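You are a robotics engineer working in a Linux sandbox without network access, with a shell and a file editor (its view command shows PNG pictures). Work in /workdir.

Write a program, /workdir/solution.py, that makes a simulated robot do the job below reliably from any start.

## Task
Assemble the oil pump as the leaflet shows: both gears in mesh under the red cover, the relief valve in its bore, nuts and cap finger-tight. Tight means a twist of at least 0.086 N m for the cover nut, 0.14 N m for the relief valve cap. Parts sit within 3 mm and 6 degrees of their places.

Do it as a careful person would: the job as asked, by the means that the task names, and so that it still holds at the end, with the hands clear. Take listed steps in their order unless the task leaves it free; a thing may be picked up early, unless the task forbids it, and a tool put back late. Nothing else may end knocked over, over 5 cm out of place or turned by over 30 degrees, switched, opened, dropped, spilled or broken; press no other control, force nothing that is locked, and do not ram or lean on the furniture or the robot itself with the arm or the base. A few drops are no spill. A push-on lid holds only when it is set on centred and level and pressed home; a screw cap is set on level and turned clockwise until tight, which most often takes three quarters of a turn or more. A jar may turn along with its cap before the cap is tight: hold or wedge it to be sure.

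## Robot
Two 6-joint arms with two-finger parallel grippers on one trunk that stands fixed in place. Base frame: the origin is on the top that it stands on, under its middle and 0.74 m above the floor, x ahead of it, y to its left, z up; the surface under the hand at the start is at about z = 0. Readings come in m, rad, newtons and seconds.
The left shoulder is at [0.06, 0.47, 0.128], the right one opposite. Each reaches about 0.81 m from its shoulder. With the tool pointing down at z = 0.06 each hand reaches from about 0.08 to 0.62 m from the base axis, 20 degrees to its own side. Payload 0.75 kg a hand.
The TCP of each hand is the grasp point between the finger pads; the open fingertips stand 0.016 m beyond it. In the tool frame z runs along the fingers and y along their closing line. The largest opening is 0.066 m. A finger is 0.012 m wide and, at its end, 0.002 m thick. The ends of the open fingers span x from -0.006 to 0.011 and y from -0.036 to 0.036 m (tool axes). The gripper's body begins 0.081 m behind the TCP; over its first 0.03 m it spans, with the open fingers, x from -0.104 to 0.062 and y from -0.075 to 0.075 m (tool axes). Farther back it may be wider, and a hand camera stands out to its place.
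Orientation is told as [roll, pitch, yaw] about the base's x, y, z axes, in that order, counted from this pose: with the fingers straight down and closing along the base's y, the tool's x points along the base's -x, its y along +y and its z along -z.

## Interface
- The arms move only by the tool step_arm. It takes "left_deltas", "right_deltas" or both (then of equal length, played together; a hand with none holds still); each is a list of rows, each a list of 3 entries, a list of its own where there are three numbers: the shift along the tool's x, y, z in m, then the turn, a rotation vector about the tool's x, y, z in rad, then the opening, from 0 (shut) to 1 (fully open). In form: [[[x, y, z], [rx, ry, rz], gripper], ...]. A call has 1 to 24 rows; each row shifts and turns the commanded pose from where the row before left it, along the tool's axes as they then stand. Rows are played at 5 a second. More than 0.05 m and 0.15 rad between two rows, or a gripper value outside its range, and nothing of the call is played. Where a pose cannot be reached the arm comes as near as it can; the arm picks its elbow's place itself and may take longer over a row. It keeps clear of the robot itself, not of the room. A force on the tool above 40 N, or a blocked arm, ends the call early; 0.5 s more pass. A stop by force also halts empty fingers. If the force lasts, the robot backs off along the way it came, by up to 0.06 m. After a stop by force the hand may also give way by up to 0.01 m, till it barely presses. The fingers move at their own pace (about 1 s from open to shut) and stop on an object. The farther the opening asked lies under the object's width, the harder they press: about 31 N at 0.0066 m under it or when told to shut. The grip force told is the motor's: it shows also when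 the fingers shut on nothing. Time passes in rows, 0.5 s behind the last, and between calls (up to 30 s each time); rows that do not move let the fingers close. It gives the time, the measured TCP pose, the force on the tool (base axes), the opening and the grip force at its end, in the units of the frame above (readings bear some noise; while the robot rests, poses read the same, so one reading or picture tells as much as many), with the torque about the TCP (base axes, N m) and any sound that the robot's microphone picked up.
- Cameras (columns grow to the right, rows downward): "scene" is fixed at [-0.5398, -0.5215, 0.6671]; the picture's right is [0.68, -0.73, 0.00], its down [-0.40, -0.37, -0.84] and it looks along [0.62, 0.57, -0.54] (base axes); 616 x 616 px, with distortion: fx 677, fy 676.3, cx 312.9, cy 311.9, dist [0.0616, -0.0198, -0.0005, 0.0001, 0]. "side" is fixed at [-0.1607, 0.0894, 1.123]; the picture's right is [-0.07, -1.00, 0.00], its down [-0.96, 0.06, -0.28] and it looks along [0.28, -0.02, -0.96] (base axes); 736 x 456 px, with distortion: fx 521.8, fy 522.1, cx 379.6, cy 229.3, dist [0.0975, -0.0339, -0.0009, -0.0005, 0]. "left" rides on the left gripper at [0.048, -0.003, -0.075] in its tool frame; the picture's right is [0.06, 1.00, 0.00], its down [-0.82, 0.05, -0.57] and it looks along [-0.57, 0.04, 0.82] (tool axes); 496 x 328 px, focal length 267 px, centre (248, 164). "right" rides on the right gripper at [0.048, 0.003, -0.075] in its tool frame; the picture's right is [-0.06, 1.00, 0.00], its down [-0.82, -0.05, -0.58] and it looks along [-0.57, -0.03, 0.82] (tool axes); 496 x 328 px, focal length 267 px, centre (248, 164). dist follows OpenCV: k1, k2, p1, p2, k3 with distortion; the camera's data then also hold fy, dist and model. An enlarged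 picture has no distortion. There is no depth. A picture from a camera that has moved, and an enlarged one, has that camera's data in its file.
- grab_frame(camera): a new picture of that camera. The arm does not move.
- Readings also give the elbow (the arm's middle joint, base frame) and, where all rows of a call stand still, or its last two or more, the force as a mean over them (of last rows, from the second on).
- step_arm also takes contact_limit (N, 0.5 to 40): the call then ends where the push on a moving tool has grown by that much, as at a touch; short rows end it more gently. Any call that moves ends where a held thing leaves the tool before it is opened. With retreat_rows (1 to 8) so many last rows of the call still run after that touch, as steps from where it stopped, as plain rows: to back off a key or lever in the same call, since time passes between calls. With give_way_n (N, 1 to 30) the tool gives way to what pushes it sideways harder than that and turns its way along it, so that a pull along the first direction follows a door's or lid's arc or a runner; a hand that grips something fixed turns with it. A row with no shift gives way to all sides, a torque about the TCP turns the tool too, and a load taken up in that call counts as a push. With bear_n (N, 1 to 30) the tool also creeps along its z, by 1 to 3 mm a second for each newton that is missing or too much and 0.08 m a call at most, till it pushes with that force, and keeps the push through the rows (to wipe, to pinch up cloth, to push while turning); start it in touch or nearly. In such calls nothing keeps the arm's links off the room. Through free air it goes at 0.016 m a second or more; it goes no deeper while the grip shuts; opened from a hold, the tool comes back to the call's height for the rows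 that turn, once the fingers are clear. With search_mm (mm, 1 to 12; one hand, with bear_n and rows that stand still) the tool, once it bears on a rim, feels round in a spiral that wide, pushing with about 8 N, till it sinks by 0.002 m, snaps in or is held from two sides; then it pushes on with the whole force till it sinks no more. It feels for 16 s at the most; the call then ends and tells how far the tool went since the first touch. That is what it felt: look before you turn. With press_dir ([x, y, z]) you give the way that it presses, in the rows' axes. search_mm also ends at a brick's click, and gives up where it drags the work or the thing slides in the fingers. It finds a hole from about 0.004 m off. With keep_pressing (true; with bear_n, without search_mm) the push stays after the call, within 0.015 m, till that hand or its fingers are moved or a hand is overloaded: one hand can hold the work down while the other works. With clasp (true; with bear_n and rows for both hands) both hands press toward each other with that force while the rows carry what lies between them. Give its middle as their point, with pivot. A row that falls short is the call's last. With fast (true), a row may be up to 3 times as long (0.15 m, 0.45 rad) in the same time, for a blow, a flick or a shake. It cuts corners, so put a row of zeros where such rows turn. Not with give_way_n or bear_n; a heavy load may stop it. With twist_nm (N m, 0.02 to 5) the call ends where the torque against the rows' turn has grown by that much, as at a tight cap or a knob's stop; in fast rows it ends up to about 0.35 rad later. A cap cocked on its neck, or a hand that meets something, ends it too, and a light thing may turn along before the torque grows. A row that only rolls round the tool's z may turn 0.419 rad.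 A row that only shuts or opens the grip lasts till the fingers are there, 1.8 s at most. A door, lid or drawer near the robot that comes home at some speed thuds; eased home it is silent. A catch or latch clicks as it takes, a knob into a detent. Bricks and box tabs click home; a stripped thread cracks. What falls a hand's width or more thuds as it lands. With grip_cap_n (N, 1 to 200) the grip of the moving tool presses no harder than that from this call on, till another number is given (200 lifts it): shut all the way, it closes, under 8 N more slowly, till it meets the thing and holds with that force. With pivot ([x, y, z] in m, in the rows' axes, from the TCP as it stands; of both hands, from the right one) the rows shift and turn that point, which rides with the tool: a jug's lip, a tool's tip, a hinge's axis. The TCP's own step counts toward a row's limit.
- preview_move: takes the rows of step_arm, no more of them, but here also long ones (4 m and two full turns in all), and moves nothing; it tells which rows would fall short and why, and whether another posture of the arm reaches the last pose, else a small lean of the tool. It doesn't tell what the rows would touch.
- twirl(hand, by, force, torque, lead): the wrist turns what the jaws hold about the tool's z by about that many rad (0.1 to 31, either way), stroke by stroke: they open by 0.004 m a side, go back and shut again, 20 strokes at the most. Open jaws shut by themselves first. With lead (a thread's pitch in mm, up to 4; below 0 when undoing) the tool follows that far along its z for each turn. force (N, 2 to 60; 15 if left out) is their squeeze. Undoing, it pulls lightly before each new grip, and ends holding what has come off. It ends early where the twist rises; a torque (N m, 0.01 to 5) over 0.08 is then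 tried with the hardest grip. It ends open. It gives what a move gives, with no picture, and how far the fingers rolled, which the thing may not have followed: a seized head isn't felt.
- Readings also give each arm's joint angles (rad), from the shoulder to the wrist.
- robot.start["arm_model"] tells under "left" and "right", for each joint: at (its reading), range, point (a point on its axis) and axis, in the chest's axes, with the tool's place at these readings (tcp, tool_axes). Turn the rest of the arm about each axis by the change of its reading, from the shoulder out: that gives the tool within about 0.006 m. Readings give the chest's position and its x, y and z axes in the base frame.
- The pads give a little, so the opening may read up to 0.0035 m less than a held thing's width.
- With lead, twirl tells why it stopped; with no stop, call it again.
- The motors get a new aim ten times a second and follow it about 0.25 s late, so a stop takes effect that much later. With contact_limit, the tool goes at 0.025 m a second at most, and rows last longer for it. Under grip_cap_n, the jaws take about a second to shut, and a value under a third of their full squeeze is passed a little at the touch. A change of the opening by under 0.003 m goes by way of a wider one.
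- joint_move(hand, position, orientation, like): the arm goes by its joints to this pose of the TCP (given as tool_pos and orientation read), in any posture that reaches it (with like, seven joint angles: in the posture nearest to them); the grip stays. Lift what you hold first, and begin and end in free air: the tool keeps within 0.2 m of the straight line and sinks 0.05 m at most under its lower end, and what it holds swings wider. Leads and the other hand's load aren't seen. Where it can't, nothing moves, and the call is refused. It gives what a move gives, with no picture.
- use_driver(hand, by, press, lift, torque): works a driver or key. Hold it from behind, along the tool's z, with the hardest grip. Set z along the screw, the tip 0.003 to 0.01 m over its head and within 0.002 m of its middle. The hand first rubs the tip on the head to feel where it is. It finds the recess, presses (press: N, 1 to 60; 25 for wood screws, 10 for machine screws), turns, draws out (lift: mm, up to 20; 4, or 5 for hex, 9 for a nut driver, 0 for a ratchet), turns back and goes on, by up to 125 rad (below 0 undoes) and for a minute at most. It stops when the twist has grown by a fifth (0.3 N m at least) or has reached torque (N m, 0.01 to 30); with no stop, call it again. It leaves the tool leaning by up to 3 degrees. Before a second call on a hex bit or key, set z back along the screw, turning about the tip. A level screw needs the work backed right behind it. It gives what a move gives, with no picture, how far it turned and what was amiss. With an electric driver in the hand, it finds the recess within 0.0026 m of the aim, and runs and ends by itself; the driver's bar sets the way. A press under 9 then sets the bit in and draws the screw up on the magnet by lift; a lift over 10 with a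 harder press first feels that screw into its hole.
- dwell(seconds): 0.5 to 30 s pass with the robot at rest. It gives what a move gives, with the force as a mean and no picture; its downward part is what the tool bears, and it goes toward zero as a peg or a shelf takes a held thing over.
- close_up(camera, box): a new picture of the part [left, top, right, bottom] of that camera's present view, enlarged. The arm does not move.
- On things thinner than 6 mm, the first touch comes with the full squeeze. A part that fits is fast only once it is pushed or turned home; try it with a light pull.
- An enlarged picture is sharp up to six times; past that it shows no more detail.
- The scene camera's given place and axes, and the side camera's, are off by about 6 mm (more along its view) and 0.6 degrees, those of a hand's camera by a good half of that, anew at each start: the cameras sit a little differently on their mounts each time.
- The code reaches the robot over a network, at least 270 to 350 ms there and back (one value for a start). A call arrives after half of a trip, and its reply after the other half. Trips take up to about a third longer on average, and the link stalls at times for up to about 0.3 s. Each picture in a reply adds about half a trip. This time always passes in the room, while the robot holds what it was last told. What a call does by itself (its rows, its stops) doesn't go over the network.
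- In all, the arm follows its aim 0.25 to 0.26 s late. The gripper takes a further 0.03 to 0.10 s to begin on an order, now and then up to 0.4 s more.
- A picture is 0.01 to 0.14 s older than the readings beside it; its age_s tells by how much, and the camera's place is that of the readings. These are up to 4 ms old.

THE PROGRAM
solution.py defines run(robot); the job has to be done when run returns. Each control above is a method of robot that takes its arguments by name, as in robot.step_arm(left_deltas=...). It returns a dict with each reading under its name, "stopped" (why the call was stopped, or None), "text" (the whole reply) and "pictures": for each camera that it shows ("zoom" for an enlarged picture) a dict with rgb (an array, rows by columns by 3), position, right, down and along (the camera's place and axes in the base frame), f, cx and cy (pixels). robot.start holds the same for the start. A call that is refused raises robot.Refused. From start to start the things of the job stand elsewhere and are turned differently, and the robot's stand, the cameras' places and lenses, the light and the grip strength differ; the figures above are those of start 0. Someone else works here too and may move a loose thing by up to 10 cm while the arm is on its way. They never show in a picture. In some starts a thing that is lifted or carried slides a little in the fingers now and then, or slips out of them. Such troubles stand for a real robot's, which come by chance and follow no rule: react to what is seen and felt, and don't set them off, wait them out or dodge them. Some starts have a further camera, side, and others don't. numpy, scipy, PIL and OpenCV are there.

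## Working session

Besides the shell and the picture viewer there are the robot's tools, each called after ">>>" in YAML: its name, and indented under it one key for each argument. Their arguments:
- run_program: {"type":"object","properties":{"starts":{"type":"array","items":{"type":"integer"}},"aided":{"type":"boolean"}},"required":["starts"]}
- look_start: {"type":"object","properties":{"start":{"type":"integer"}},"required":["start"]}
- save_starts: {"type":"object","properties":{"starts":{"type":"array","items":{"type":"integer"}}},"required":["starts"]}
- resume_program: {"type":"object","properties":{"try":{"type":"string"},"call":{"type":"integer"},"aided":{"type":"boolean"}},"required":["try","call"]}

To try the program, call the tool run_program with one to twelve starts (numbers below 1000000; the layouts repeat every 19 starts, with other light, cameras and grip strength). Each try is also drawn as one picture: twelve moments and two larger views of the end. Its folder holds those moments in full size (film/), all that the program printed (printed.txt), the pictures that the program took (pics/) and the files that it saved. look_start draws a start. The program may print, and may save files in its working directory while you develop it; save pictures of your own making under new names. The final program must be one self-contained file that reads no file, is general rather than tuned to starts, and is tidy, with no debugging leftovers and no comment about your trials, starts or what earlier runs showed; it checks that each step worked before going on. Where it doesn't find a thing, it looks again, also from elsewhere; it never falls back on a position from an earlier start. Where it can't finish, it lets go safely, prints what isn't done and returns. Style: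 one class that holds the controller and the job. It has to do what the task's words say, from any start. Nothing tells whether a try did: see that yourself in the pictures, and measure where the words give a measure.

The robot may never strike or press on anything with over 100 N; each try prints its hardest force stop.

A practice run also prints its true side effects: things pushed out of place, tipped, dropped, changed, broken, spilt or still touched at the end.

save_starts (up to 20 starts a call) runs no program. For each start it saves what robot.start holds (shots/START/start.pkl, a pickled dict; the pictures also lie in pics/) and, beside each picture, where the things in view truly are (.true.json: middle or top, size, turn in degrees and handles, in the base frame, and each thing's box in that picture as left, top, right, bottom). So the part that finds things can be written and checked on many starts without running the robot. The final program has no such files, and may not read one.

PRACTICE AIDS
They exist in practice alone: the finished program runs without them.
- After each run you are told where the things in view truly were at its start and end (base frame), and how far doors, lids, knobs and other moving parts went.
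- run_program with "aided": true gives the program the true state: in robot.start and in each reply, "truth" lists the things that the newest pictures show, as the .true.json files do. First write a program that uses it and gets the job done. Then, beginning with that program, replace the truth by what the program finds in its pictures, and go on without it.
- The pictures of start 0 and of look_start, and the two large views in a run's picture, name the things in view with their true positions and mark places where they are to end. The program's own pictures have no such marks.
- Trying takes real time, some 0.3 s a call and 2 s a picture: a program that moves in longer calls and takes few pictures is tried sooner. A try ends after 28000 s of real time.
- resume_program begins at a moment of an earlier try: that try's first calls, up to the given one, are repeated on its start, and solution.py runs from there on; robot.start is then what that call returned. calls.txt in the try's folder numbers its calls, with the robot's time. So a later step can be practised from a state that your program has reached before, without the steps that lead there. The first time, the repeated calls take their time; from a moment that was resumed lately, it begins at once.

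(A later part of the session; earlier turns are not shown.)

```bash
cd /workdir && cat src/g_job.py
```

```text
# ------------------------------------------------------------------- the job

class Setback(Exception):
    """A step did not work as planned."""


class PumpAssembly:
    """Drives the robot through the leaflet's steps."""

    def __init__(self, robot):
        self.robot = robot
        self.arms = [Arm(name, robot.start) for name in ('left', 'right')]
        self.watchers = [Camera(name, robot.start) for name in ('side', 'scene')
                         if name in robot.start['pictures']]
        self.calibration = Calibration(self.arms + self.watchers)
        self.bench = Bench(self.arms)
        self.body = self.bench.body
        spare = list(self.bench.parts)
        self.steps = [(spare.pop([part.kind for part in spare].index(kind)), *rest) for kind, *rest in STEPS]
        self.fitted = []
        self.surveyed = False
        self.station = None  # where the body stood before the robot moved it
        self.attempt = None  # the arm and the tool pose of the try in hand
        self.to_turn = 0.0   # the angle that the thread in work is expected to run yet

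    # ---- moving

    def order(self, control, **arguments):
        try:
            reply = getattr(self.robot, control)(**arguments)
        except self.robot.Refused as refusal:
            for arm in self.arms:
                arm.command, arm.adrift = arm.q + arm.lead(arm.q), True
            raise Setback(f'{control} was refused: {refusal}') from None
        for arm in self.arms:
            arm.read(reply)
        self.reply = reply  #DBG
        return reply

    def anchor(self, arm):
        """Set a doubtful command afresh, as rows only tell changes of it, and bend a stretched elbow."""
        drift = arm.drift()
        if not arm.adrift and np.abs(drift).max() < 0.009:
            return
        command = arm.balance(arm.q + max(0.5 - arm.q[2], 0) * np.array([0, -0.52, 1, 0, -0.48, 0])) - drift
        T = arm.chain(command)[0]
        self.log('ANCHOR', arm.name, drift * 1e3)  #DBG
        with contextlib.suppress(Setback):
            self.order('joint_move', hand=arm.name, position=(T[:3, 3] / 1000).tolist(),
                       orientation=Rotation.from_matrix(T[:3, :3] @ DOWN).as_euler('xyz').tolist(),
                       like=np.insert(command, 2, 0).tolist())
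            arm.command, arm.adrift = command, False
            arm.trim = {way: trim - drift for way, trim in arm.trim.items()}

    def send(self, arm, commands, **options):
        """Play joint commands as rows, splitting those that are too long."""
        rows, at = [], arm.chain(arm.command)[0]
        for command in commands:
            step = between(at, arm.chain(command)[0])
            rolls = np.array_equal(command[:5], arm.command[:5])
            turn = abs(command[5] - arm.command[5]) / 0.41 if rolls else np.linalg.norm(step[3:]) / 0.145
            pieces = int(max(np.linalg.norm(step[:3]) / 46, turn)) + 1
            for q in np.linspace(arm.command, command, pieces + 1)[1:]:
                to = arm.chain(q)[0]
                step, at = between(np.eye(4), inv(at) @ to), to
                step[:5] *= not rolls
                rows.append([(step[:3] / 1000).tolist(), step[3:].tolist(), arm.opening / FULL_GAP])
            arm.command = command
        for first in range(0, len(rows), 24):
            reply = self.order('step_arm', **{arm.name + '_deltas': rows[first:first + 24]}, **options)
            if reply['stopped']:
                arm.command, arm.adrift = arm.q + arm.drift(), True
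                if not options:
                    raise Setback(f"the {arm.name} arm was stopped: {reply['stopped']}")
                break
        return reply

    def follow(self, arm, waypoints, pace=1.0):
        """Ease through joint waypoints, leading each joint by its friction, and learn that lead."""
        run = np.r_[0, np.cumsum(list(map(Bench.stride, waypoints, waypoints[1:])))]
        count = int(run[-1] / pace) + 3
        speed = np.minimum(np.minimum(np.arange(1, count + 1) / 2, (np.arange(count, 0, -1) / 3) ** 2), 1)
        marks = np.cumsum(speed) / speed.sum() * run[-1]
        path = np.column_stack([np.interp(marks, run, joint) for joint in np.transpose(waypoints)])
        moving = np.ptp(waypoints, axis=0) > arm.LEAST_STEP
        commands, last = [], arm.q
        for q in path:
            arm.way = np.where(moving & (q != last), np.sign(q - last), arm.way)
            commands.append(np.where(moving, q + arm.lead(q), arm.command))
            last = q
        q0 = arm.q  #DBG
        self.send(arm, commands)
        self.moves.append((arm.name, self.reply['time_s'], q0, last, arm.q, arm.command, arm.way, moving, arm.gravity(last), arm.held and arm.held.kind))  #DBG
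        short = np.where(moving, last - arm.q, 0)
        if np.abs(short).max() > 0.05:
            arm.command, arm.adrift = arm.q + arm.lead(arm.q), True
            raise Setback(f'the {arm.name} arm fell short')
        for way, trim in arm.trim.items():
            trim += np.where(arm.way == way, 0.35, 0.15) * short
            np.clip(trim, -0.025, 0.025, out=trim)

    def glide(self, arm, T, pace=0.5):
        """Move the tool along a straight line."""
        start = arm.tool()
        step = between(start, T)
        pieces = int(np.linalg.norm(step[:3]) / 8) + 1
        waypoints = [arm.solve(nudged(start, step * (k + 1) / pieces)) for k in range(pieces)]
        if any(q is None or abs(q[5] - arm.q[5]) > np.pi for q in waypoints):
            raise Setback(f'a pose is out of the reach of the {arm.name} arm')
        self.follow(arm, [arm.q] + waypoints, pace)

    def settle(self, arm, T, tolerance):
        """Glide to T and correct till the tool is within tolerance of it."""
        for tries in range(10):
            miss = between(arm.tool(), T)
            if np.linalg.norm(miss * (1, 1, 0.5, 25, 25, 15)) < tolerance + 0.13 * max(tries - 2, 0):
                break
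            self.glide(arm, T)
        self.log('settle', tries, between(arm.tool(), T) * K)  #DBG

    def travel(self, arm, T):
        """Take the tool to T by a clear route, once the other arm is out of the way."""
        for other in self.arms:
            if other is not arm:
                self.park(other)
        self.go(arm, T)

    def go(self, arm, T):
        self.anchor(arm)
        goal = arm.solve(T)
        waypoints = None if goal is None else self.bench.route(arm, goal)
        if waypoints is None:
            raise Setback(f'the {arm.name} arm has no clear way')
        arm.parked = False
        self.follow(arm, waypoints)
        self.log('travel', arm.name, len(waypoints), T[:3, 3], between(arm.tool(), T) * K)  #DBG

    def hover(self, arm, T, height):
        """Travel to a pose over T."""
        q = self.bench.lifted(arm, T, height)
        if q is None:
            raise Setback(f'a pose is out of the reach of the {arm.name} arm')
        self.travel(arm, arm.tool(q))

    def park(self, arm):
        if not arm.parked:
            self.go(arm, pose(arm.base + (270, 0, 170), DOWN))
            arm.parked = True

    def lower(self, arm, T, step, expected):
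        """Go down to T step by step; returns by how much something held the tool up.

        Friction alone can spoil a step, so a stall above the expected height has to come twice.
        """
        trim = copy.deepcopy(arm.trim)
        left, stalls = (arm.tool() - T)[2, 3], 0
        while left > 0.8:
            drop = min(step, left)
            self.glide(arm, raised(T, left - drop))
            gone = left - (arm.tool() - T)[2, 3]
            left -= gone
            self.log('lower', between(arm.tool(), T) * K, self.reply[arm.name + '_ft_force'])  #DBG
            stalls = stalls + 1 if gone < 0.3 * drop else max(stalls - 0.5, 0)
            if gone < 0.3 * drop and (left < expected or stalls >= 2):
                arm.trim = trim
                break
        return left

    def set_fingers(self, arm, opening):
        """Let the arm rest where it is while the fingers go to an opening, or shut on a part."""
        arm.opening = min(opening, FULL_GAP)
        self.send(arm, [arm.balance(arm.q)] * (3 + int(abs(arm.gap - max(arm.opening, arm.width)) / 12)))

    # ---- looking

    def close_up(self, camera, T, box, but=None):
        """An enlarged view of a box given in the frame T."""
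        whole = View(camera.picture, camera.eye(camera.q))
        flat = np.clip((whole.project(apply(T, corners_of(box))) - whole.centre) / whole.f, -1, 1) if box is not WHOLE_VIEW else np.array([[-1.0, -1], [1, 1]])
        flat *= 1 + camera.picture.get('dist', [0])[0] * (flat ** 2).sum(1, keepdims=True)
        pixels = np.clip(flat * whole.f + whole.centre, 0, whole.size)
        size = whole.size * np.clip((np.ptp(pixels, axis=0) / whole.size).max(), 1 / 6, 1)
        corner = np.clip((pixels.min(0) + pixels.max(0) - size) / 2, 0, whole.size - size)
        reply = self.robot.close_up(camera=camera.name, box=[int(v) for v in np.r_[corner, corner + size]])
        self.note(reply)  #DBG
        return View(reply['pictures']['zoom'], whole.T, self.blockers(camera, but))

    def blockers(self, camera, but=None):
        """What may hide things from a camera, other than this part and those fitted to it."""
        parts = [(part.shape, part.T) for part in self.bench.known([but] + self.fitted)]
        hands = [solid for arm in self.arms for solid in arm.solids(arm.tool(), arm.gap)[:4 if arm is camera else None]]
        return hands + self.bench.screens + parts

    def view_of(self, camera, part, margin):
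        self.update_places()
        return self.close_up(camera, part.T, part.box + (-margin, margin), part)

    def find_fingers(self, arm):
        """Learn where the camera sits on the hand from how it sees the open fingers."""
        shape = fingers_shape(arm.gap)
        view = View(arm.picture, arm.lens())
        _, shift = view.slide(shape, np.eye(4), 8, 0.4)
        guess = pose(view.T[:3, :2] @ shift / view.scale(np.zeros(3)))
        match = refine(shape, guess, [view], [4, 4, 4, 0.01, 0.01, 0.01], (3, 2, 1, 0.6, 0.4, 0.3))
        self.log('fingers', match.share)  #DBG
        if match.share > 0.8:
            self.calibration.add_fingers(arm, match)

    def update_places(self):
        for arm in self.arms:
            if arm.held:
                arm.held.T = arm.tool() @ arm.hold
        for part in self.bench.parts:
            if part.seat is not None:
                part.T = None if self.body.T is None else self.body.T @ part.seat

    def take_in(self, camera, part, view, match):
        """Place a part by its match; one that stands upright also calibrates the camera."""
        T, height = self.bench.rested(part, match.T, view.T[:3, 3], 1.5 if self.surveyed else 15)
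        if height or tilt_of(T) > (0.3 if part.kind != 'cover' or not self.surveyed else 0.09):
            part.T, part.landmark = T, None
            return
        size = 2 if 'rack' in part.kind else part.shape.reach
        part.landmark = self.calibration.add(camera, view.T, match, size, part.landmark)
        for other in self.bench.parts:
            if other.landmark is not None:
                other.T = self.calibration.landmark(other.landmark)
        self.update_places()
        view.T, view.blockers = camera.eye(camera.q), self.blockers(camera, part)
        part.T = refine(part.shape, part.T, [view], [2, 2, 0.3, 1e-4, 1e-4, 0.03], (1, 0.5, 0.3)).T
        self.update_places()

    def spot(self, camera, part):
        """Measure a part that rests on the bench; False if it is in plain view no longer."""
        doubt = np.array([9, 9, 6, 0, 0, 0.03])
        if part.landmark is not None:
            doubt = np.sqrt(np.diag(self.calibration.expected(camera, part.landmark)))
        span = 3 * doubt[:2].max() + 8
        view = self.view_of(camera, part, span)
        if len(view.outline(part.shape, part.T)[0]) < 80:
            self.log('HIDDEN', part.kind)  #DBG
            return True
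        turn = 0.55 if part.shape.reach < 30 else 3 * doubt[5] + 0.05
        match = locate(view, part.shape, part.T, 8, turn / 2)
        if match.share < 0.72:
            wider = locate(view, part.shape, part.T, span, turn, 2.5 * doubt[2])
            match = max(match, wider, key=lambda match: match.share)
        seen = match.share > 0.58 and match.count > 60 and abs(tilt_of(match.T) - tilt_of(part.T)) < 0.25
        if seen:
            self.take_in(camera, part, view, match)
        self.show(('look_' if seen else 'lost_') + part.kind, view, part, match)  #DBG
        return seen

    def look(self, arm, part):
        """Measure a part from close by, and search for it if it is no longer there."""
        if not self.spot(arm, part):
            self.search(part, arm)
            raise Setback(f'the {part.kind} was not where it had been')

    def look_in_hand(self, arm):
        """Measure how the held part sits in the fingers; False if that cannot be made out."""
        part = arm.held
        if arm.gap < arm.width - 4:
            raise Setback(f'the {part.kind} has left the fingers')
        view = self.view_of(arm, part, 12)
        local, spans = view.moved(inv(arm.tool())), (2, 1.2, 0.6, 0.4, 0.3)
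        match = refine(part.shape, arm.hold, [local], [2, 0.5, 0.7, 0.02, 0.1, 0.05], spans)
        if match.share < arm.hold_share - 0.07:
            deep = TIP_Z - apply(arm.hold, part.cloud)[:, 2].min()
            slid = [pose((x, 0, PAD_Z + z), rot(EY * swing)) @ pose(-EZ * PAD_Z) @ arm.hold
                    for x in (-3, 0, 3) for z in np.arange(-6, deep, 1.2) for swing in np.arange(-4, 5) * 0.08]
            slid.sort(key=lambda T: -local.slide(part.shape, T, 0, 0.5)[0])
            for guess in slid[:5]:
                other = refine(part.shape, guess, [local], [1, 0.5, 4, 0.02, 0.2, 0.05], spans, arm.hold)
                match = other if other.share > match.share + 0.02 else match
        self.log('hold change', between(arm.hold, match.T) * K, 'gap', arm.gap)  #DBG
        if match.share > 0.48:
            arm.hold, arm.hold_share = match.T, max(match.share, 0.75)
        self.update_places()
        self.show('held_' + part.kind, view, part, match)  #DBG
        return match.share > 0.48

    def look_on_body(self, arm, part, aside=1.0, upward=2.0):
        """A part's pose in the body's frame, within this leeway of its seat; None if it is not there."""
        view = self.view_of(arm, part, 10)
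        guess = locate(view, part.shape, part.T, 7, 12 / part.shape.reach).T
        eye, leeway = view.T[:3, 3], np.array([aside, aside, upward])
        ray = (part.middle(guess) - eye) / leeway
        depth = ray @ ((part.middle(part.T) - part.middle(guess)) / leeway) / (ray @ ray)
        match = refine(part.shape, pose(ray * leeway * depth) @ guess, [view], [*leeway, 0.03, 0.03, 1],
                       (1.2, 0.6, 0.4, 0.3), upright(*part.T[:3, 3], yaw_of(guess)))
        found = inv(self.body.T) @ match.T
< truncated lines 293-432 >
...arm, T, 0.8)
        arm.width = grip.width
        self.set_fingers(arm, 0)
        self.log('gap', arm.gap, 'force', self.reply[arm.name + '_grasp_force'])  #DBG
        arm.held, arm.hold, part.landmark = part, inv(arm.tool()) @ part.T, None
        if not -3.5 < arm.gap - grip.width < 1:
            self.let_go(arm)
            raise Setback(f'the fingers did not close well on the {part.kind}')

    def pick(self, arm, part, grip):
        self.grasp(arm, part, grip)
        arm.hold_share = 0.75
        self.look_in_hand(arm)
        part.source = part.T
        self.glide(arm, raised(backed(arm.tool(), 15), 10))
        self.look_in_hand(arm)

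    def let_go(self, arm):
        """Open the fingers a little, draw back clear and open them fully."""
        self.update_places()
        arm.held = None
        self.set_fingers(arm, max(arm.gap, arm.width) + 7)
        for T in (backed(arm.tool(), distance) for distance in (35, 25, 15)):
            q = arm.solve(T)
            if q is not None and arm.leeway(q) > 0:
                self.glide(arm, T)
                break
        self.set_fingers(arm, FULL_GAP)

    def put_down(self, arm):
        """Set the held part down on a free spot, as nearly upright as the grip allows."""
        part, target = arm.held, self.bench.resting_place(arm)
        self.attempt = arm, target @ inv(arm.hold)
        self.log('PUT DOWN', part.kind, round(tilt_of(target) / DEG), target[:3, 3])  #DBG
        self.hover(arm, target @ inv(arm.hold), 15)
        self.look_in_hand(arm)
        self.lower(arm, raised(target, -2) @ inv(arm.hold), 4, 5)
        self.let_go(arm)
        if not self.spot(arm, part):
            self.search(part, arm)

    def insert(self, arm, seat, engage, enough):
        """Hold the part true over its seat and lower it; tells whether it came near enough."""
        self.attempt = arm, self.body.T @ seat @ inv(arm.hold)
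        self.hover(arm, self.body.T @ seat @ inv(arm.hold), engage + 27)
        for attempt in range(4):
            if not self.look_in_hand(arm) and not self.look_in_hand(arm):
                self.put_down(arm)
                raise Setback('a part has shifted in the fingers')
            self.look(arm, self.body)
            T = self.body.T @ seat @ inv(arm.hold)
            if attempt and apart(arm.tool(), T) < 3:
                break
            self.settle(arm, raised(T, engage + (5 if apart(arm.tool(), T) < 8 else 27)), 1.5)
        for _ in range(3):
            self.settle(arm, raised(T, engage + 2.5), 0.7)
            short = self.lower(arm, raised(T, -1), 3 if arm.held.kind in THREADS else 5, enough) - 1
            self.log('SHORT', arm.held.kind, short)  #DBG
            if short < enough:
                return True
            self.body.landmark = None
            self.glide(arm, raised(arm.tool(), engage + 8 - short))
            arm.adrift = True
            self.anchor(arm)
            self.look_in_hand(arm)
            self.look(arm, self.body)
            T = self.body.T @ seat @ inv(arm.hold)
        return False

    # ---- the leaflet's steps

    def seats_for(self, kind, seat):
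        """The turns of a seat that are as good as each other; the idler's teeth meet the drive's gaps."""
        first, step = 0, 360 if kind == 'cover' else 15
        if kind == 'idler':
            first, step = 18 - yaw_of(self.fitted[0].seat) / DEG, 36
        return [self.body.T @ seat @ upright(0, 0, 0, (first + turn) * DEG) for turn in range(0, 360, step)]

    def choose_grip(self, part, seats, rise):
        """An arm and a grip that take the part to its seat, or else to a better place on the bench."""
        grips = grips_of(part.kind, (0, 15, -15), 25)
        _, arm, grip, _ = self.bench.cheapest(part, self.arms, grips, part.T, seats, rise)
        as_it_lies = [tilt for tilt in RESTS.get(part.kind, []) if tilt and abs(tilt - tilt_of(part.T) / DEG) < 30]
        plan = (arm, grip) if arm else self.bench.righting(part, part.T) or self.bench.relay(part, part.T, as_it_lies)
        if not plan:
            self.search(part)
            raise Setback(f'no hand can take the {part.kind}')
        self.log('PLAN', part.kind, plan[0].name, plan[1].cost, 'lean', 180 - tilt_of(plan[1].G) / DEG, 'direct', bool(arm))  #DBG
        return plan

    def make_room(self):
        """Drag the body a little way if it stands where no hand could turn a nut or the cap."""
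        if self.body.T is None:
            self.search(self.body)
        if self.station is None or apart(self.station, self.body.T) > 50:
            self.station = self.body.T
        fixed = self.bench.obstacles([part for part in self.bench.parts if 'rack' not in part.kind])
        threads = [(part, seat) for part, seat, _ in self.steps[len(self.fitted):] if part.kind in THREADS]

        def cost(T):
            return sum(self.bench.sweep(part, (T @ seat)[:3, 3], fixed)[0] for part, seat in threads)

        if cost(self.body.T) < np.inf:
            return True
        around = self.bench.obstacles([self.body] + [part for part, *_ in self.steps if part.seat is not None])
        around = cKDTree(around[around[:, 2] < STUD_Z, :2])
        targets = [upright(*shift) @ self.station for shift in ring(33, corners=12)]
        targets = [T for T in targets if around.query(apply(T, self.body.cloud)[:, :2])[0].min() > 6]
        best, target = min([(cost(T), T) for T in targets] + [(np.inf, None)], key=lambda option: option[0])
        grips = grips_of('body', (0, 15, -15))
        _, arm, grip, _ = self.bench.cheapest(self.body, self.arms, grips, self.body.T, [self.body.T], 35)
        if arm is None or best == np.inf:
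            return True
        self.log('DRAG', arm.name, target[:3, 3], best)  #DBG
        self.grasp(arm, self.body, grip)
        goal = target @ inv(arm.hold)
        for _ in range(12):
            step = between(arm.tool(), goal)
            self.log('drag', step * K, self.reply[arm.name + '_ft_force'], (arm.command - arm.q))  #DBG
            if apart(arm.tool(), goal) < 3:
                break
            aim = arm.solve(nudged(arm.tool(), step * min(1, 6 / apart(arm.tool(), goal))))
            if aim is None:
                break
            self.send(arm, np.linspace(arm.command, arm.command + aim - arm.q, 4)[1:])
        self.let_go(arm)
        self.look(arm, self.body)
        return False

    def place(self, part, seat, engage):
        """One try at getting a part onto its seat; tells whether it is there."""
        for thing in (self.body, part):
            if thing.T is None:
                self.search(thing)
        arm = next((arm for arm in self.arms if arm.held), None)
        if arm is None:
            arm, grip = self.choose_grip(part, self.seats_for(part.kind, seat), engage + 27)
            self.pick(arm, part, grip)
        seats = self.seats_for(part.kind, seat) if arm.hold[2, 2] < -0.9 else []
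        target = self.bench.cheapest(part, [arm], [Grip(inv(arm.hold), arm.width)], None, seats, engage + 20)[3]
        if target is None:
            self.put_down(arm)
            return False
        seat = inv(self.body.T) @ target
        pitch, rest, _ = THREADS.get(part.kind, (1, 0, 0))
        if not self.insert(arm, seat, engage, rest + 3.5 if rest else 6):
            raise Setback(f'the {part.kind} did not go in')
        part.seat, self.to_turn = raised(seat, rest), 2 * np.pi * rest / pitch
        self.let_go(arm)
        return True

    def inspect(self, part, seat):
        """See that a part is on its seat or thread, if need be from other sides; returns its height."""
        arm = min(self.arms, key=lambda arm: apart(arm.tool(), part.T))
        rest = THREADS[part.kind][1] if part.kind in THREADS else 0
        for tries in range(3):
            if tries or apart(arm.tool(), part.T) > 35:
                grips = grips_of(part.kind, (0, 15, -15), 30)
                _, arm, grip, T = self.bench.cheapest(part, self.arms, grips, None, [raised(part.T, 35)], 5)
                if arm is None:
                    raise Setback(f'no hand can look at the {part.kind}')
                self.bench.letdowns.append((arm, T @ grip.G))
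                self.travel(arm, T @ grip.G)
            self.look(arm, self.body)
            found = self.look_on_body(arm, part)
            height = np.inf if found is None else (found - seat)[2, 3]
            if height < rest + (6 if part.shape.reach < 8 else 3.5):
                astray = abs((found - part.seat)[2, 3]) > 2.5
                z = seat[2, 3] + np.clip(height, 0, rest) if astray else part.seat[2, 3]
                part.seat = upright(*seat[:2, 3], z, yaw_of(found))
                return height
        part.seat = None
        raise Setback(f'the {part.kind} is not on its seat')

    def roll(self, arm, angle, rows, **options):
        """Turn the hand clockwise about its own axis; returns the twist that resists it."""
        way = -np.sign(arm.chain(arm.q)[2][5, 2]) * np.eye(6)[5]
        self.send(arm, [arm.command + way * angle * (k + 1) / rows for k in range(rows)], **options)
        return arm.torque[2]

    def take_flats(self, arm, part, seat, first):
        """The tool's pose on the flats of a nut or the cap that come next after the pose first."""
        found = self.look_on_body(arm, part, 3.0, 0.3)
        if found is None:
            raise Setback(f'the {part.kind} is not on its thread')
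        self.body.T, self.body.landmark = self.body.T @ upright(*(found - seat)[:2, 3]), None
        part.seat = upright(*part.seat[:3, 3], yaw_of(found))
        poses = [raised(self.body.T, 1) @ part.seat @ grip.G for grip in grips_of(part.kind, (0,), 0)]
        return min(poses, key=lambda T: (yaw_of(first) - yaw_of(T) + 0.1) % (2 * np.pi))

    def stroke(self, arm, angle, twists, tight):
        """Turn swiftly while the thread runs free, then feel for the twist; returns (angle, snug)."""
        self.send(arm, [arm.press(3)])
        turned, snug = np.clip(self.to_turn - 2.0, 0, angle), False
        if turned:
            self.roll(arm, turned, int(turned / 0.32) + 1, twist_nm=0.2)
        self.log('swift', turned, 'to turn', self.to_turn - turned, 'twist', arm.torque[2], self.reply['stopped'], self.reply[arm.name + '_ft_force'])  #DBG
        while turned < angle - 0.01 and not snug:
            step = min(0.06 if twists[-1] > 0.12 else 0.13, angle - turned)
            turned += step
            twists.append(self.roll(arm, step, 2))
            snug = np.mean(twists[-4:]) >= tight + TWIST_MARGIN
            self.log('inch', self.to_turn - turned, 'twist', twists[-1], 'lag', (arm.command - arm.q)[5], 'gap', arm.gap)  #DBG
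        self.to_turn -= turned
        self.send(arm, [arm.balance(arm.q)])
        return turned, snug

    def screw(self, part, seat):
        """Run a nut or the cap down stroke by stroke; tells whether it is down and tight."""
        pitch, _, tight = THREADS[part.kind]
        _, arm, first, whole = self.bench.sweep(part, part.T[:3, 3], self.bench.obstacles([part]))
        if arm is None:
            raise Setback(f'no hand can turn the {part.kind}')
        self.log('SWEEP', _, arm.name, whole / DEG)  #DBG
        self.attempt, arm.width = (arm, first), grips_of(part.kind, (0,), 0)[0].width
        loose = arm.opening = 1.16 * arm.width + 4
        self.hover(arm, first, 25)
        self.look(arm, self.body)
        twists = [0, 0, 0]
        for count in range(int(50 / whole) + 3):
            T = self.take_flats(arm, part, seat, first)
            if not count:
                self.settle(arm, raised(T, 12), 1.5)
            self.settle(arm, T, 0.8)
            self.set_fingers(arm, 0)
            self.log('regrip', arm.gap, between(arm.tool(), T) * K)  #DBG
            if not -3.5 < arm.gap - arm.width < 1:
                raise Setback(f'the fingers did not close well on the {part.kind}')
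            turned, snug = self.stroke(arm, whole - wrap(yaw_of(first) - yaw_of(T)) + 0.06, twists, tight)
            height = seat[2, 3] + max(self.to_turn, 0) / (2 * np.pi) * pitch
            part.seat = upright(*seat[:2, 3], height, yaw_of(part.seat) - turned)
            if snug:
                break
            self.set_fingers(arm, loose)
            self.roll(arm, -whole, 1)
        self.let_go(arm)
        return self.inspect(part, seat) < 2.5 and snug

    def recover(self):
        """After a setback, bring the hands clear and give up the place of a part that has fallen."""
        for arm in self.arms:
            if arm.held is self.body or arm.held and arm.gap < arm.width - 4:
                part = arm.held
                self.let_go(arm)
                self.search(part, arm)
            elif not arm.held and arm.opening < FULL_GAP:
                self.let_go(arm)

    def persist(self, action, *arguments):
        """Repeat an action till it tells of success, recovering from setbacks."""
        trouble = None
        for _ in range(14):
            try:
                if trouble:
                    self.recover()
                trouble = None
                if action(*arguments):
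                    return
            except Setback as setback:
                trouble = setback
                self.bench.letdowns += [self.attempt] if self.attempt else []
                self.attempt = None
                self.log('SETBACK', setback)  #DBG
        raise trouble or Setback('it did not work after several tries')

    def fit(self, part, seat, engage):
        """One try at a step of the leaflet; tells whether the step is done."""
        if not self.make_room() or part.seat is None and not self.place(part, seat, engage):
            return False
        self.inspect(part, seat)
        return part.kind not in THREADS or self.screw(part, seat)

    def withdraw(self):
        """Set down what is held and bring both hands clear of the work."""
        self.recover()
        for arm in self.arms:
            if arm.held:
                self.put_down(arm)
        for arm in self.arms:
            self.park(arm)
        return True

    def assemble(self):
        """Take the leaflet's steps in their order, and tell what is left undone."""
        try:
            self.persist(self.survey)
            self.state('surveyed')  #DBG
            for part, seat, engage in self.steps:
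                self.persist(self.fit, part, seat, engage)
                self.fitted.append(part)
                self.body.shape.riders += ((part.shape, part.seat),)
                self.state('DONE ' + part.kind)  #DBG
            print('The oil pump is assembled.')
        except Setback as setback:
            undone = ', '.join(part.kind for part, *_ in self.steps[len(self.fitted):])
            print(f'Not done: {undone}; {setback}.')
        try:
            self.persist(self.withdraw)
        except Setback as setback:
            print(f'The hands are not clear: {setback}.')


def run(robot):
    PumpAssembly(robot).assemble()
```

```bash
cd /workdir && sed -n 290,435p src/g_job.py
```

```text
        match = refine(part.shape, pose(ray * leeway * depth) @ guess, [view], [*leeway, 0.03, 0.03, 1],
                       (1.2, 0.6, 0.4, 0.3), upright(*part.T[:3, 3], yaw_of(guess)))
        found = inv(self.body.T) @ match.T
        self.log('on body', between(part.seat, found) * K, match.share)  #DBG
        self.show('onbody_' + part.kind, view, part, match)  #DBG
        there = match.share > 0.55 and apart(found, part.seat) < 2.5 + aside and tilt_of(found) < 0.12
        return found if there else None

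    # ---- searching

    def loose_parts(self):
        return [part for part in self.bench.parts if part.seat is None and all(arm.held is not part for arm in self.arms)]

    def scan(self, camera, box):
        """Look over a piece of the bench and take in the parts whose places are not known."""
        view = self.close_up(camera, np.eye(4), box)
        masks = colour_masks(view)
        for colour in ('red', 'brass', 'blue', 'grey'):
            for pixel, area in blots(view, masks[colour])[:12]:
                place = view.on_plane(pixel, 10)
                size = area / view.scale(place) ** 2
                suspects = [part for part in self.loose_parts() if part.shape.colour == colour
                            and 0.12 < size / np.prod(np.sort(np.ptp(part.box, axis=1))[1:]) < 1.8]
                if all(part.T is not None for part in suspects) or not view.open_to(view.on_plane([pixel], -0.5))[0]:
                    continue
                reach = max(part.shape.reach for part in suspects) + 35
                zoom = self.close_up(camera, pose(place), ((-reach, reach), (-reach, reach), (0,)))
                like, match = recognise(zoom, view.rays(pixel), {part.kind: part for part in suspects}.values())
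                if like:
                    part = min((part for part in suspects if part.kind == like.kind),
                               key=lambda part: 20 if part.T is None else apart(part.T, match.T))
                    if any(self.spot(camera, other) for other in suspects
                           if other.T is not None and (other is part or apart(other.T, match.T) < 15)):
                        continue
                    self.take_in(camera, part, zoom, match)
                    self.show('found_' + part.kind, zoom, part, match)  #DBG
                    self.log('found by', camera.name, np.array(match.parts))  #DBG
                    view.T, view.blockers = camera.eye(camera.q), self.blockers(camera)

    def scan_from_afar(self, wanted):
        """Scan the bench through the fixed cameras, piece by piece, till the wanted parts are found."""
        for camera, y in itertools.product(self.watchers, (0, 325, -325)):
            if any(part.T is None for part in wanted):
                self.scan(camera, ((-50, 420), (y - 215, y + 215), (0,)))

    def look_out(self, arm, T):
        """From a high pose, calibrate the arm on the parts that are known and scan for the others."""
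        arm.opening = arm.opening if arm.held else FULL_GAP
        self.travel(arm, T)
        marks = [part for part in self.bench.known() if part.landmark is not None and 'rack' not in part.kind]
        for part in sorted(marks, key=lambda part: -part.shape.reach):
            view = View(arm.picture, arm.eye(arm.q), self.blockers(arm, part))
            if view.open_to(apply(part.T, part.cloud)).mean() > 0.8 and view.scale(part.T[:3, 3]) > 0.6:
                self.spot(arm, part)
        if len(self.bench.known()) < len(self.bench.parts):
            self.scan(arm, WHOLE_VIEW)

    def search(self, part, arm=None):
        """Find a part anew: as the cameras stand, then from lookouts, nearest to its last place first."""
        weights = np.ones(len(BENCH_CELLS))
        if part.T is not None:
            weights += 20 * (np.linalg.norm(BENCH_CELLS[:, :2] - part.T[:2, 3], axis=1) < 130)
        self.log('SEARCH', part.kind)  #DBG
        part.T = part.landmark = part.seat = None
        self.update_places()
        if arm:
            self.scan(arm, WHOLE_VIEW)
        self.scan_from_afar([part])
        lookouts = self.bench.lookouts() if part.T is None else []
        for _ in range(10):
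            if part.T is not None:
                return
            arm, T, cells = max(lookouts, key=lambda lookout: weights[lookout[2]].sum() / (1 + bool(lookout[0].held)))
            weights[cells] *= 0.1
            self.look_out(arm, T)
            self.scan_from_afar([part])
        raise Setback(f'the {part.kind} cannot be found')

    def place_leaflet(self, margin):
        """Find the leaflet's stand, which the hands have to keep clear of by this margin."""
        for camera in self.watchers:
            match = find_leaflet(self.close_up(camera, np.eye(4), WHOLE_VIEW))
            self.log('LEAFLET', camera.name, match.share, match.T[:3, 3], yaw_of(match.T) / DEG)  #DBG
            if match.share > 0.45:
                self.bench.set_fixture('leaflet', apply(match.T, LEAFLET_POINTS), margin)
                return

    def look_for_wall(self, arm):
        """Turn the hand's camera outward to see whether the elbow has room beyond the bench's end."""
        place = arm.base + (220, 0, 170) - 70 * arm.outward
        self.travel(arm, upright(*place, arm.outward[1] * 110 * DEG) @ pose(rotation=DOWN))
        view = self.close_up(arm, np.eye(4), WHOLE_VIEW)
        arm.walled = not open_beyond(view, arm)
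        self.log('WALL', arm.name, arm.walled, view.contrast); pickle.dump((view.rgb, view.f, view.centre, view.T, arm.tool()), open('wall_%s.pkl' % arm.name, 'wb'))  #DBG

    def survey(self):
        """Find the leaflet and the parts, and calibrate both arms on them."""
        self.place_leaflet(25)
        for arm in self.arms:
            self.find_fingers(arm)
            self.park(arm)
        self.scan_from_afar(self.bench.parts)
        lookouts = self.bench.lookouts()
        for arm in self.arms:
            own = [lookout for lookout in lookouts if lookout[0] is arm]
            for _ in range(2):
                weights = np.ones(len(BENCH_CELLS))
                for part in self.bench.known():
                    reach = part.shape.reach * ('rack' not in part.kind) + 25
                    weights += 30 * (np.linalg.norm(BENCH_CELLS[:, :2] - part.T[:2, 3], axis=1) < reach)
                _, T, _ = max(own, key=lambda lookout: weights[lookout[2]].sum())
                self.look_out(arm, T)
                own = [lookout for lookout in own if lookout[1][:3, 0] @ T[:3, 0] < 0.1]
            self.look_for_wall(arm)
        self.park(self.arms[-1])
        self.place_leaflet(15)
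        self.surveyed = True
        return True

    # ---- handling

    def aim(self, arm, part, grip):
        """Measure a part; returns the tool's pose for this grip, provided that it is still a good one."""
        self.look(arm, part)
        T = grip.at(part.T)
        room = self.bench.clearance(arm, T, grip.wide, self.bench.obstacles([part]))
        if room < -2 or np.linalg.norm(between(arm.tool(), T)[3:5]) > 0.3:
            raise Setback(f'the {part.kind} calls for another grip')
        return T

    def grasp(self, arm, part, grip):
        """Come down on a part along the fingers, steered by the hand's camera, and shut them."""
        arm.opening, self.attempt = FULL_GAP, (arm, grip.at(part.T))
        clear = TIP_Z - apply(inv(grip.G), part.cloud)[:, 2].min()
        self.hover(arm, backed(grip.at(part.T), clear + 35), 10)
        T = self.aim(arm, part, grip)
        arm.opening = grip.wide
        for _ in range(3):
            self.settle(arm, backed(T, clear + 5), 1.5)
            T = self.aim(arm, part, grip)
            if apart(inv(arm.tool()) @ T, np.eye(4)) < 3:
                break
        self.settle(arm, T, 0.8)
        arm.width = grip.width
        self.set_fingers(arm, 0)
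        self.log('gap', arm.gap, 'force', self.reply[arm.name + '_grasp_force'])  #DBG
```

```bash
cd /workdir && grep -n -E "SETBACK|DONE|PLAN|SHORT|lost_|PUT|on_body|seat_|FOUND|scan" runs/030_start67/log.txt | cut -c1-170 | head -90; ls runs/030_start67 | head -20
```

```text
69:80:211/590 PLAN drive left 90.0 lean 60.0 direct False
72:83:251/602 SETBACK the drive calls for another grip
73:83:251/605 PLAN drive left 108.0 lean 96.0 direct False
85:93:271/639 PUT DOWN drive 44 [ 58.8  132.24   3.67]
95:105:306/682 #31 lost_drive share 0.34 723 T [ 53.73 123.66   5.63] yaw 43.7 tilt 43.7 lm None
99:108:306/693 PLAN drive left 0.0 lean 0.0 direct True
128:132:368/760 SHORT drive -1.685
133:137:373/767 STATE DONE drive cpu 190.486
136:137:373/768 PLAN idler left 50.0 lean 60.0 direct False
138:139:380/775 #43 lost_idler share 0.117 625 T [133.64 285.45   7.15] yaw 89.0 tilt 91.4 lm None
142:150:380/810 SETBACK the idler was not where it had been
143:150:380/811 PLAN idler left 0.0 lean 0.0 direct True
173:173:437/859 SHORT idler -0.321
178:178:442/864 STATE DONE idler cpu 212.292
181:178:442/865 PLAN cover left 0.0 lean 0.0 direct True
209:200:481/906 SHORT cover 32.576
219:212:496/925 SHORT cover 32.68
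229:222:508/941 SHORT cover 32.775
235:226:511/946 SETBACK the cover did not go in
250:237:525/966 SHORT cover 32.855
261:247:537/981 SHORT cover 32.945
271:257:550/998 SHORT cover 33.007
278:261:553/1003 SETBACK the cover did not go in
293:273:568/1026 SHORT cover 32.883
304:286:585/1049 SHORT cover 33.268
314:298:600/1072 SHORT cover 33.199
320:302:603/1078 SETBACK the cover did not go in
335:315:620/1104 SHORT cover 33.018
346:324:631/1118 SHORT cover 27.971
357:335:645/1138 SHORT cover 28.861
364:339:648/1143 SETBACK the cover did not go in
392:361:677/1188 SHORT cover -2.434
406:373:693/1210 SETBACK the cover is not on its seat
407:373:693/1210 PLAN cover left 0.0 lean 0.0 direct True
409:375:697/1214 #111 lost_cover share 0.31 200 T [178.27  92.44  28.07] yaw -139.6 tilt 3.7 lm None
413:387:717/1239 #112 lost_body share 0.442 1251 T [184.85  94.33   1.19] yaw -140.1 tilt 2.2 lm 23
418:401:737/1265 #115 lost_body share 0.333 1131 T [185.35  94.1   -0.04] yaw -143.8 tilt 1.5 lm 23
427:432:780/1326 #119 lost_body share 0.386 1264 T [184.41  99.74   6.94] yaw -145.6 tilt 2.2 lm 23
441:479:850/1422 #125 lost_body share 0.377 1228 T [188.53  95.52  -0.99] yaw -149.9 tilt 1.8 lm 23
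443:494:861/1449 SETBACK the cover cannot be found
446:503:882/1473 #126 lost_body share 0.372 1213 T [188.06  93.33  -3.13] yaw -146.2 tilt 1.9 lm 23
457:546:944/1568 #131 lost_body share 0.381 1295 T [184.89  97.43   4.46] yaw -144.9 tilt 1.2 lm 23
461:557:957/1590 #134 lost_body share 0.4 1234 T [189.83  93.57  -3.49] yaw -149.1 tilt 1.4 lm 23
473:605:1019/1696 SETBACK the cover cannot be found
477:616:1048/1724 #139 lost_body share 0.37 1207 T [188.48  93.79  -3.18] yaw -146.0 tilt 1.9 lm 23
488:659:1111/1811 #144 lost_body share 0.396 1260 T [184.58  98.84   6.24] yaw -145.6 tilt 1.9 lm 23
492:670:1124/1831 #147 lost_body share 0.401 1233 T [189.98  93.27  -3.72] yaw -149.0 tilt 1.6 lm 23
499:699:1168/1886 #149 lost_body share 0.46 1015 T [187.67  92.54  -1.57] yaw -146.7 tilt 2.2 lm 23
505:719:1187/1921 SETBACK the cover cannot be found
509:730:1216/1947 #153 lost_body share 0.356 1232 T [190.74  94.16  -3.64] yaw -146.1 tilt 1.7 lm 23
522:775:1288/2025 #158 lost_body share 0.386 1257 T [184.91  97.62   5.2 ] yaw -145.1 tilt 1.2 lm 23
526:786:1300/2045 #161 lost_body share 0.406 1234 T [189.79  92.71  -4.08] yaw -149.1 tilt 1.7 lm 23
538:834:1363/2126 SETBACK the cover cannot be found
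542:845:1392/2153 #166 lost_body share 0.373 1206 T [188.85  92.88  -3.67] yaw -146.1 tilt 2.1 lm 23
555:890:1463/2226 #171 lost_body share 0.374 1249 T [185.02  98.09   5.56] yaw -145.2 tilt 1.5 lm 23
559:901:1475/2243 #174 lost_body share 0.399 1232 T [189.85  92.73  -4.19] yaw -149.0 tilt 1.6 lm 23
573:951:1539/2331 SETBACK the cover cannot be found
577:962:1568/2359 #179 lost_body share 0.386 1219 T [185.33  91.33  -1.13] yaw -141.3 tilt 1.4 lm 23
590:1007:1640/2440 #184 lost_body share 0.386 1232 T [186.02  94.93   2.48] yaw -144.3 tilt 0.5 lm 23
594:1018:1652/2458 #187 lost_body share 0.411 1236 T [189.95  92.68  -3.95] yaw -149.1 tilt 1.6 lm 23
606:1066:1715/2540 SETBACK the cover cannot be found
610:1077:1746/2573 #192 lost_body share 0.366 1220 T [189.57  93.42  -3.35] yaw -146.0 tilt 1.8 lm 23
623:1122:1818/2663 #197 lost_body share 0.382 1275 T [185.55  98.33   6.58] yaw -146.0 tilt 1.8 lm 23
627:1133:1830/2682 #200 lost_body share 0.409 1236 T [190.08  92.65  -3.66] yaw -149.1 tilt 1.5 lm 23
639:1181:1890/2753 SETBACK the cover cannot be found
643:1192:1917/2775 #205 lost_body share 0.382 1208 T [183.75  91.11   0.14] yaw -141.2 tilt 1.0 lm 23
656:1237:1990/2863 #210 lost_body share 0.386 1255 T [186.12  96.7    3.65] yaw -144.9 tilt 1.1 lm 23
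660:1248:2002/2884 #213 lost_body share 0.401 1234 T [190.32  93.62  -3.5 ] yaw -149.1 tilt 1.3 lm 23
666:1277:2042/2943 #215 lost_body share 0.437 1253 T [184.47  94.01  -0.12] yaw -140.0 tilt 1.6 lm 23
671:1296:2062/2975 SETBACK the cover cannot be found
674:1304:2076/2993 #218 lost_body share 0.362 1213 T [189.39  93.03  -3.7 ] yaw -146.2 tilt 2.0 lm 23
687:1349:2148/3078 #223 lost_body share 0.379 1260 T [186.    96.47   3.83] yaw -144.8 tilt 0.8 lm 23
691:1360:2161/3098 #226 lost_body share 0.396 1234 T [189.9   92.07  -4.14] yaw -149.0 tilt 1.8 lm 23
697:1389:2202/3146 #228 lost_body share 0.432 1251 T [183.99  94.09   0.71] yaw -140.1 tilt 1.7 lm 23
702:1408:2222/3179 SETBACK the cover cannot be found
calls.txt
film
film.png
log.txt
moves.pkl
pics
printed.txt
solution.py
state_137.pkl.gz
state_1409.pkl.gz
state_178.pkl.gz
state_72.pkl.gz
v001_found_cover.jpg
v002_found_gearrack.jpg
v003_found_valverack.jpg
v004_found_nut.jpg
v005_found_nut.jpg
v006_found_spring.jpg
v007_found_body.jpg
v008_found_plunger.jpg
```

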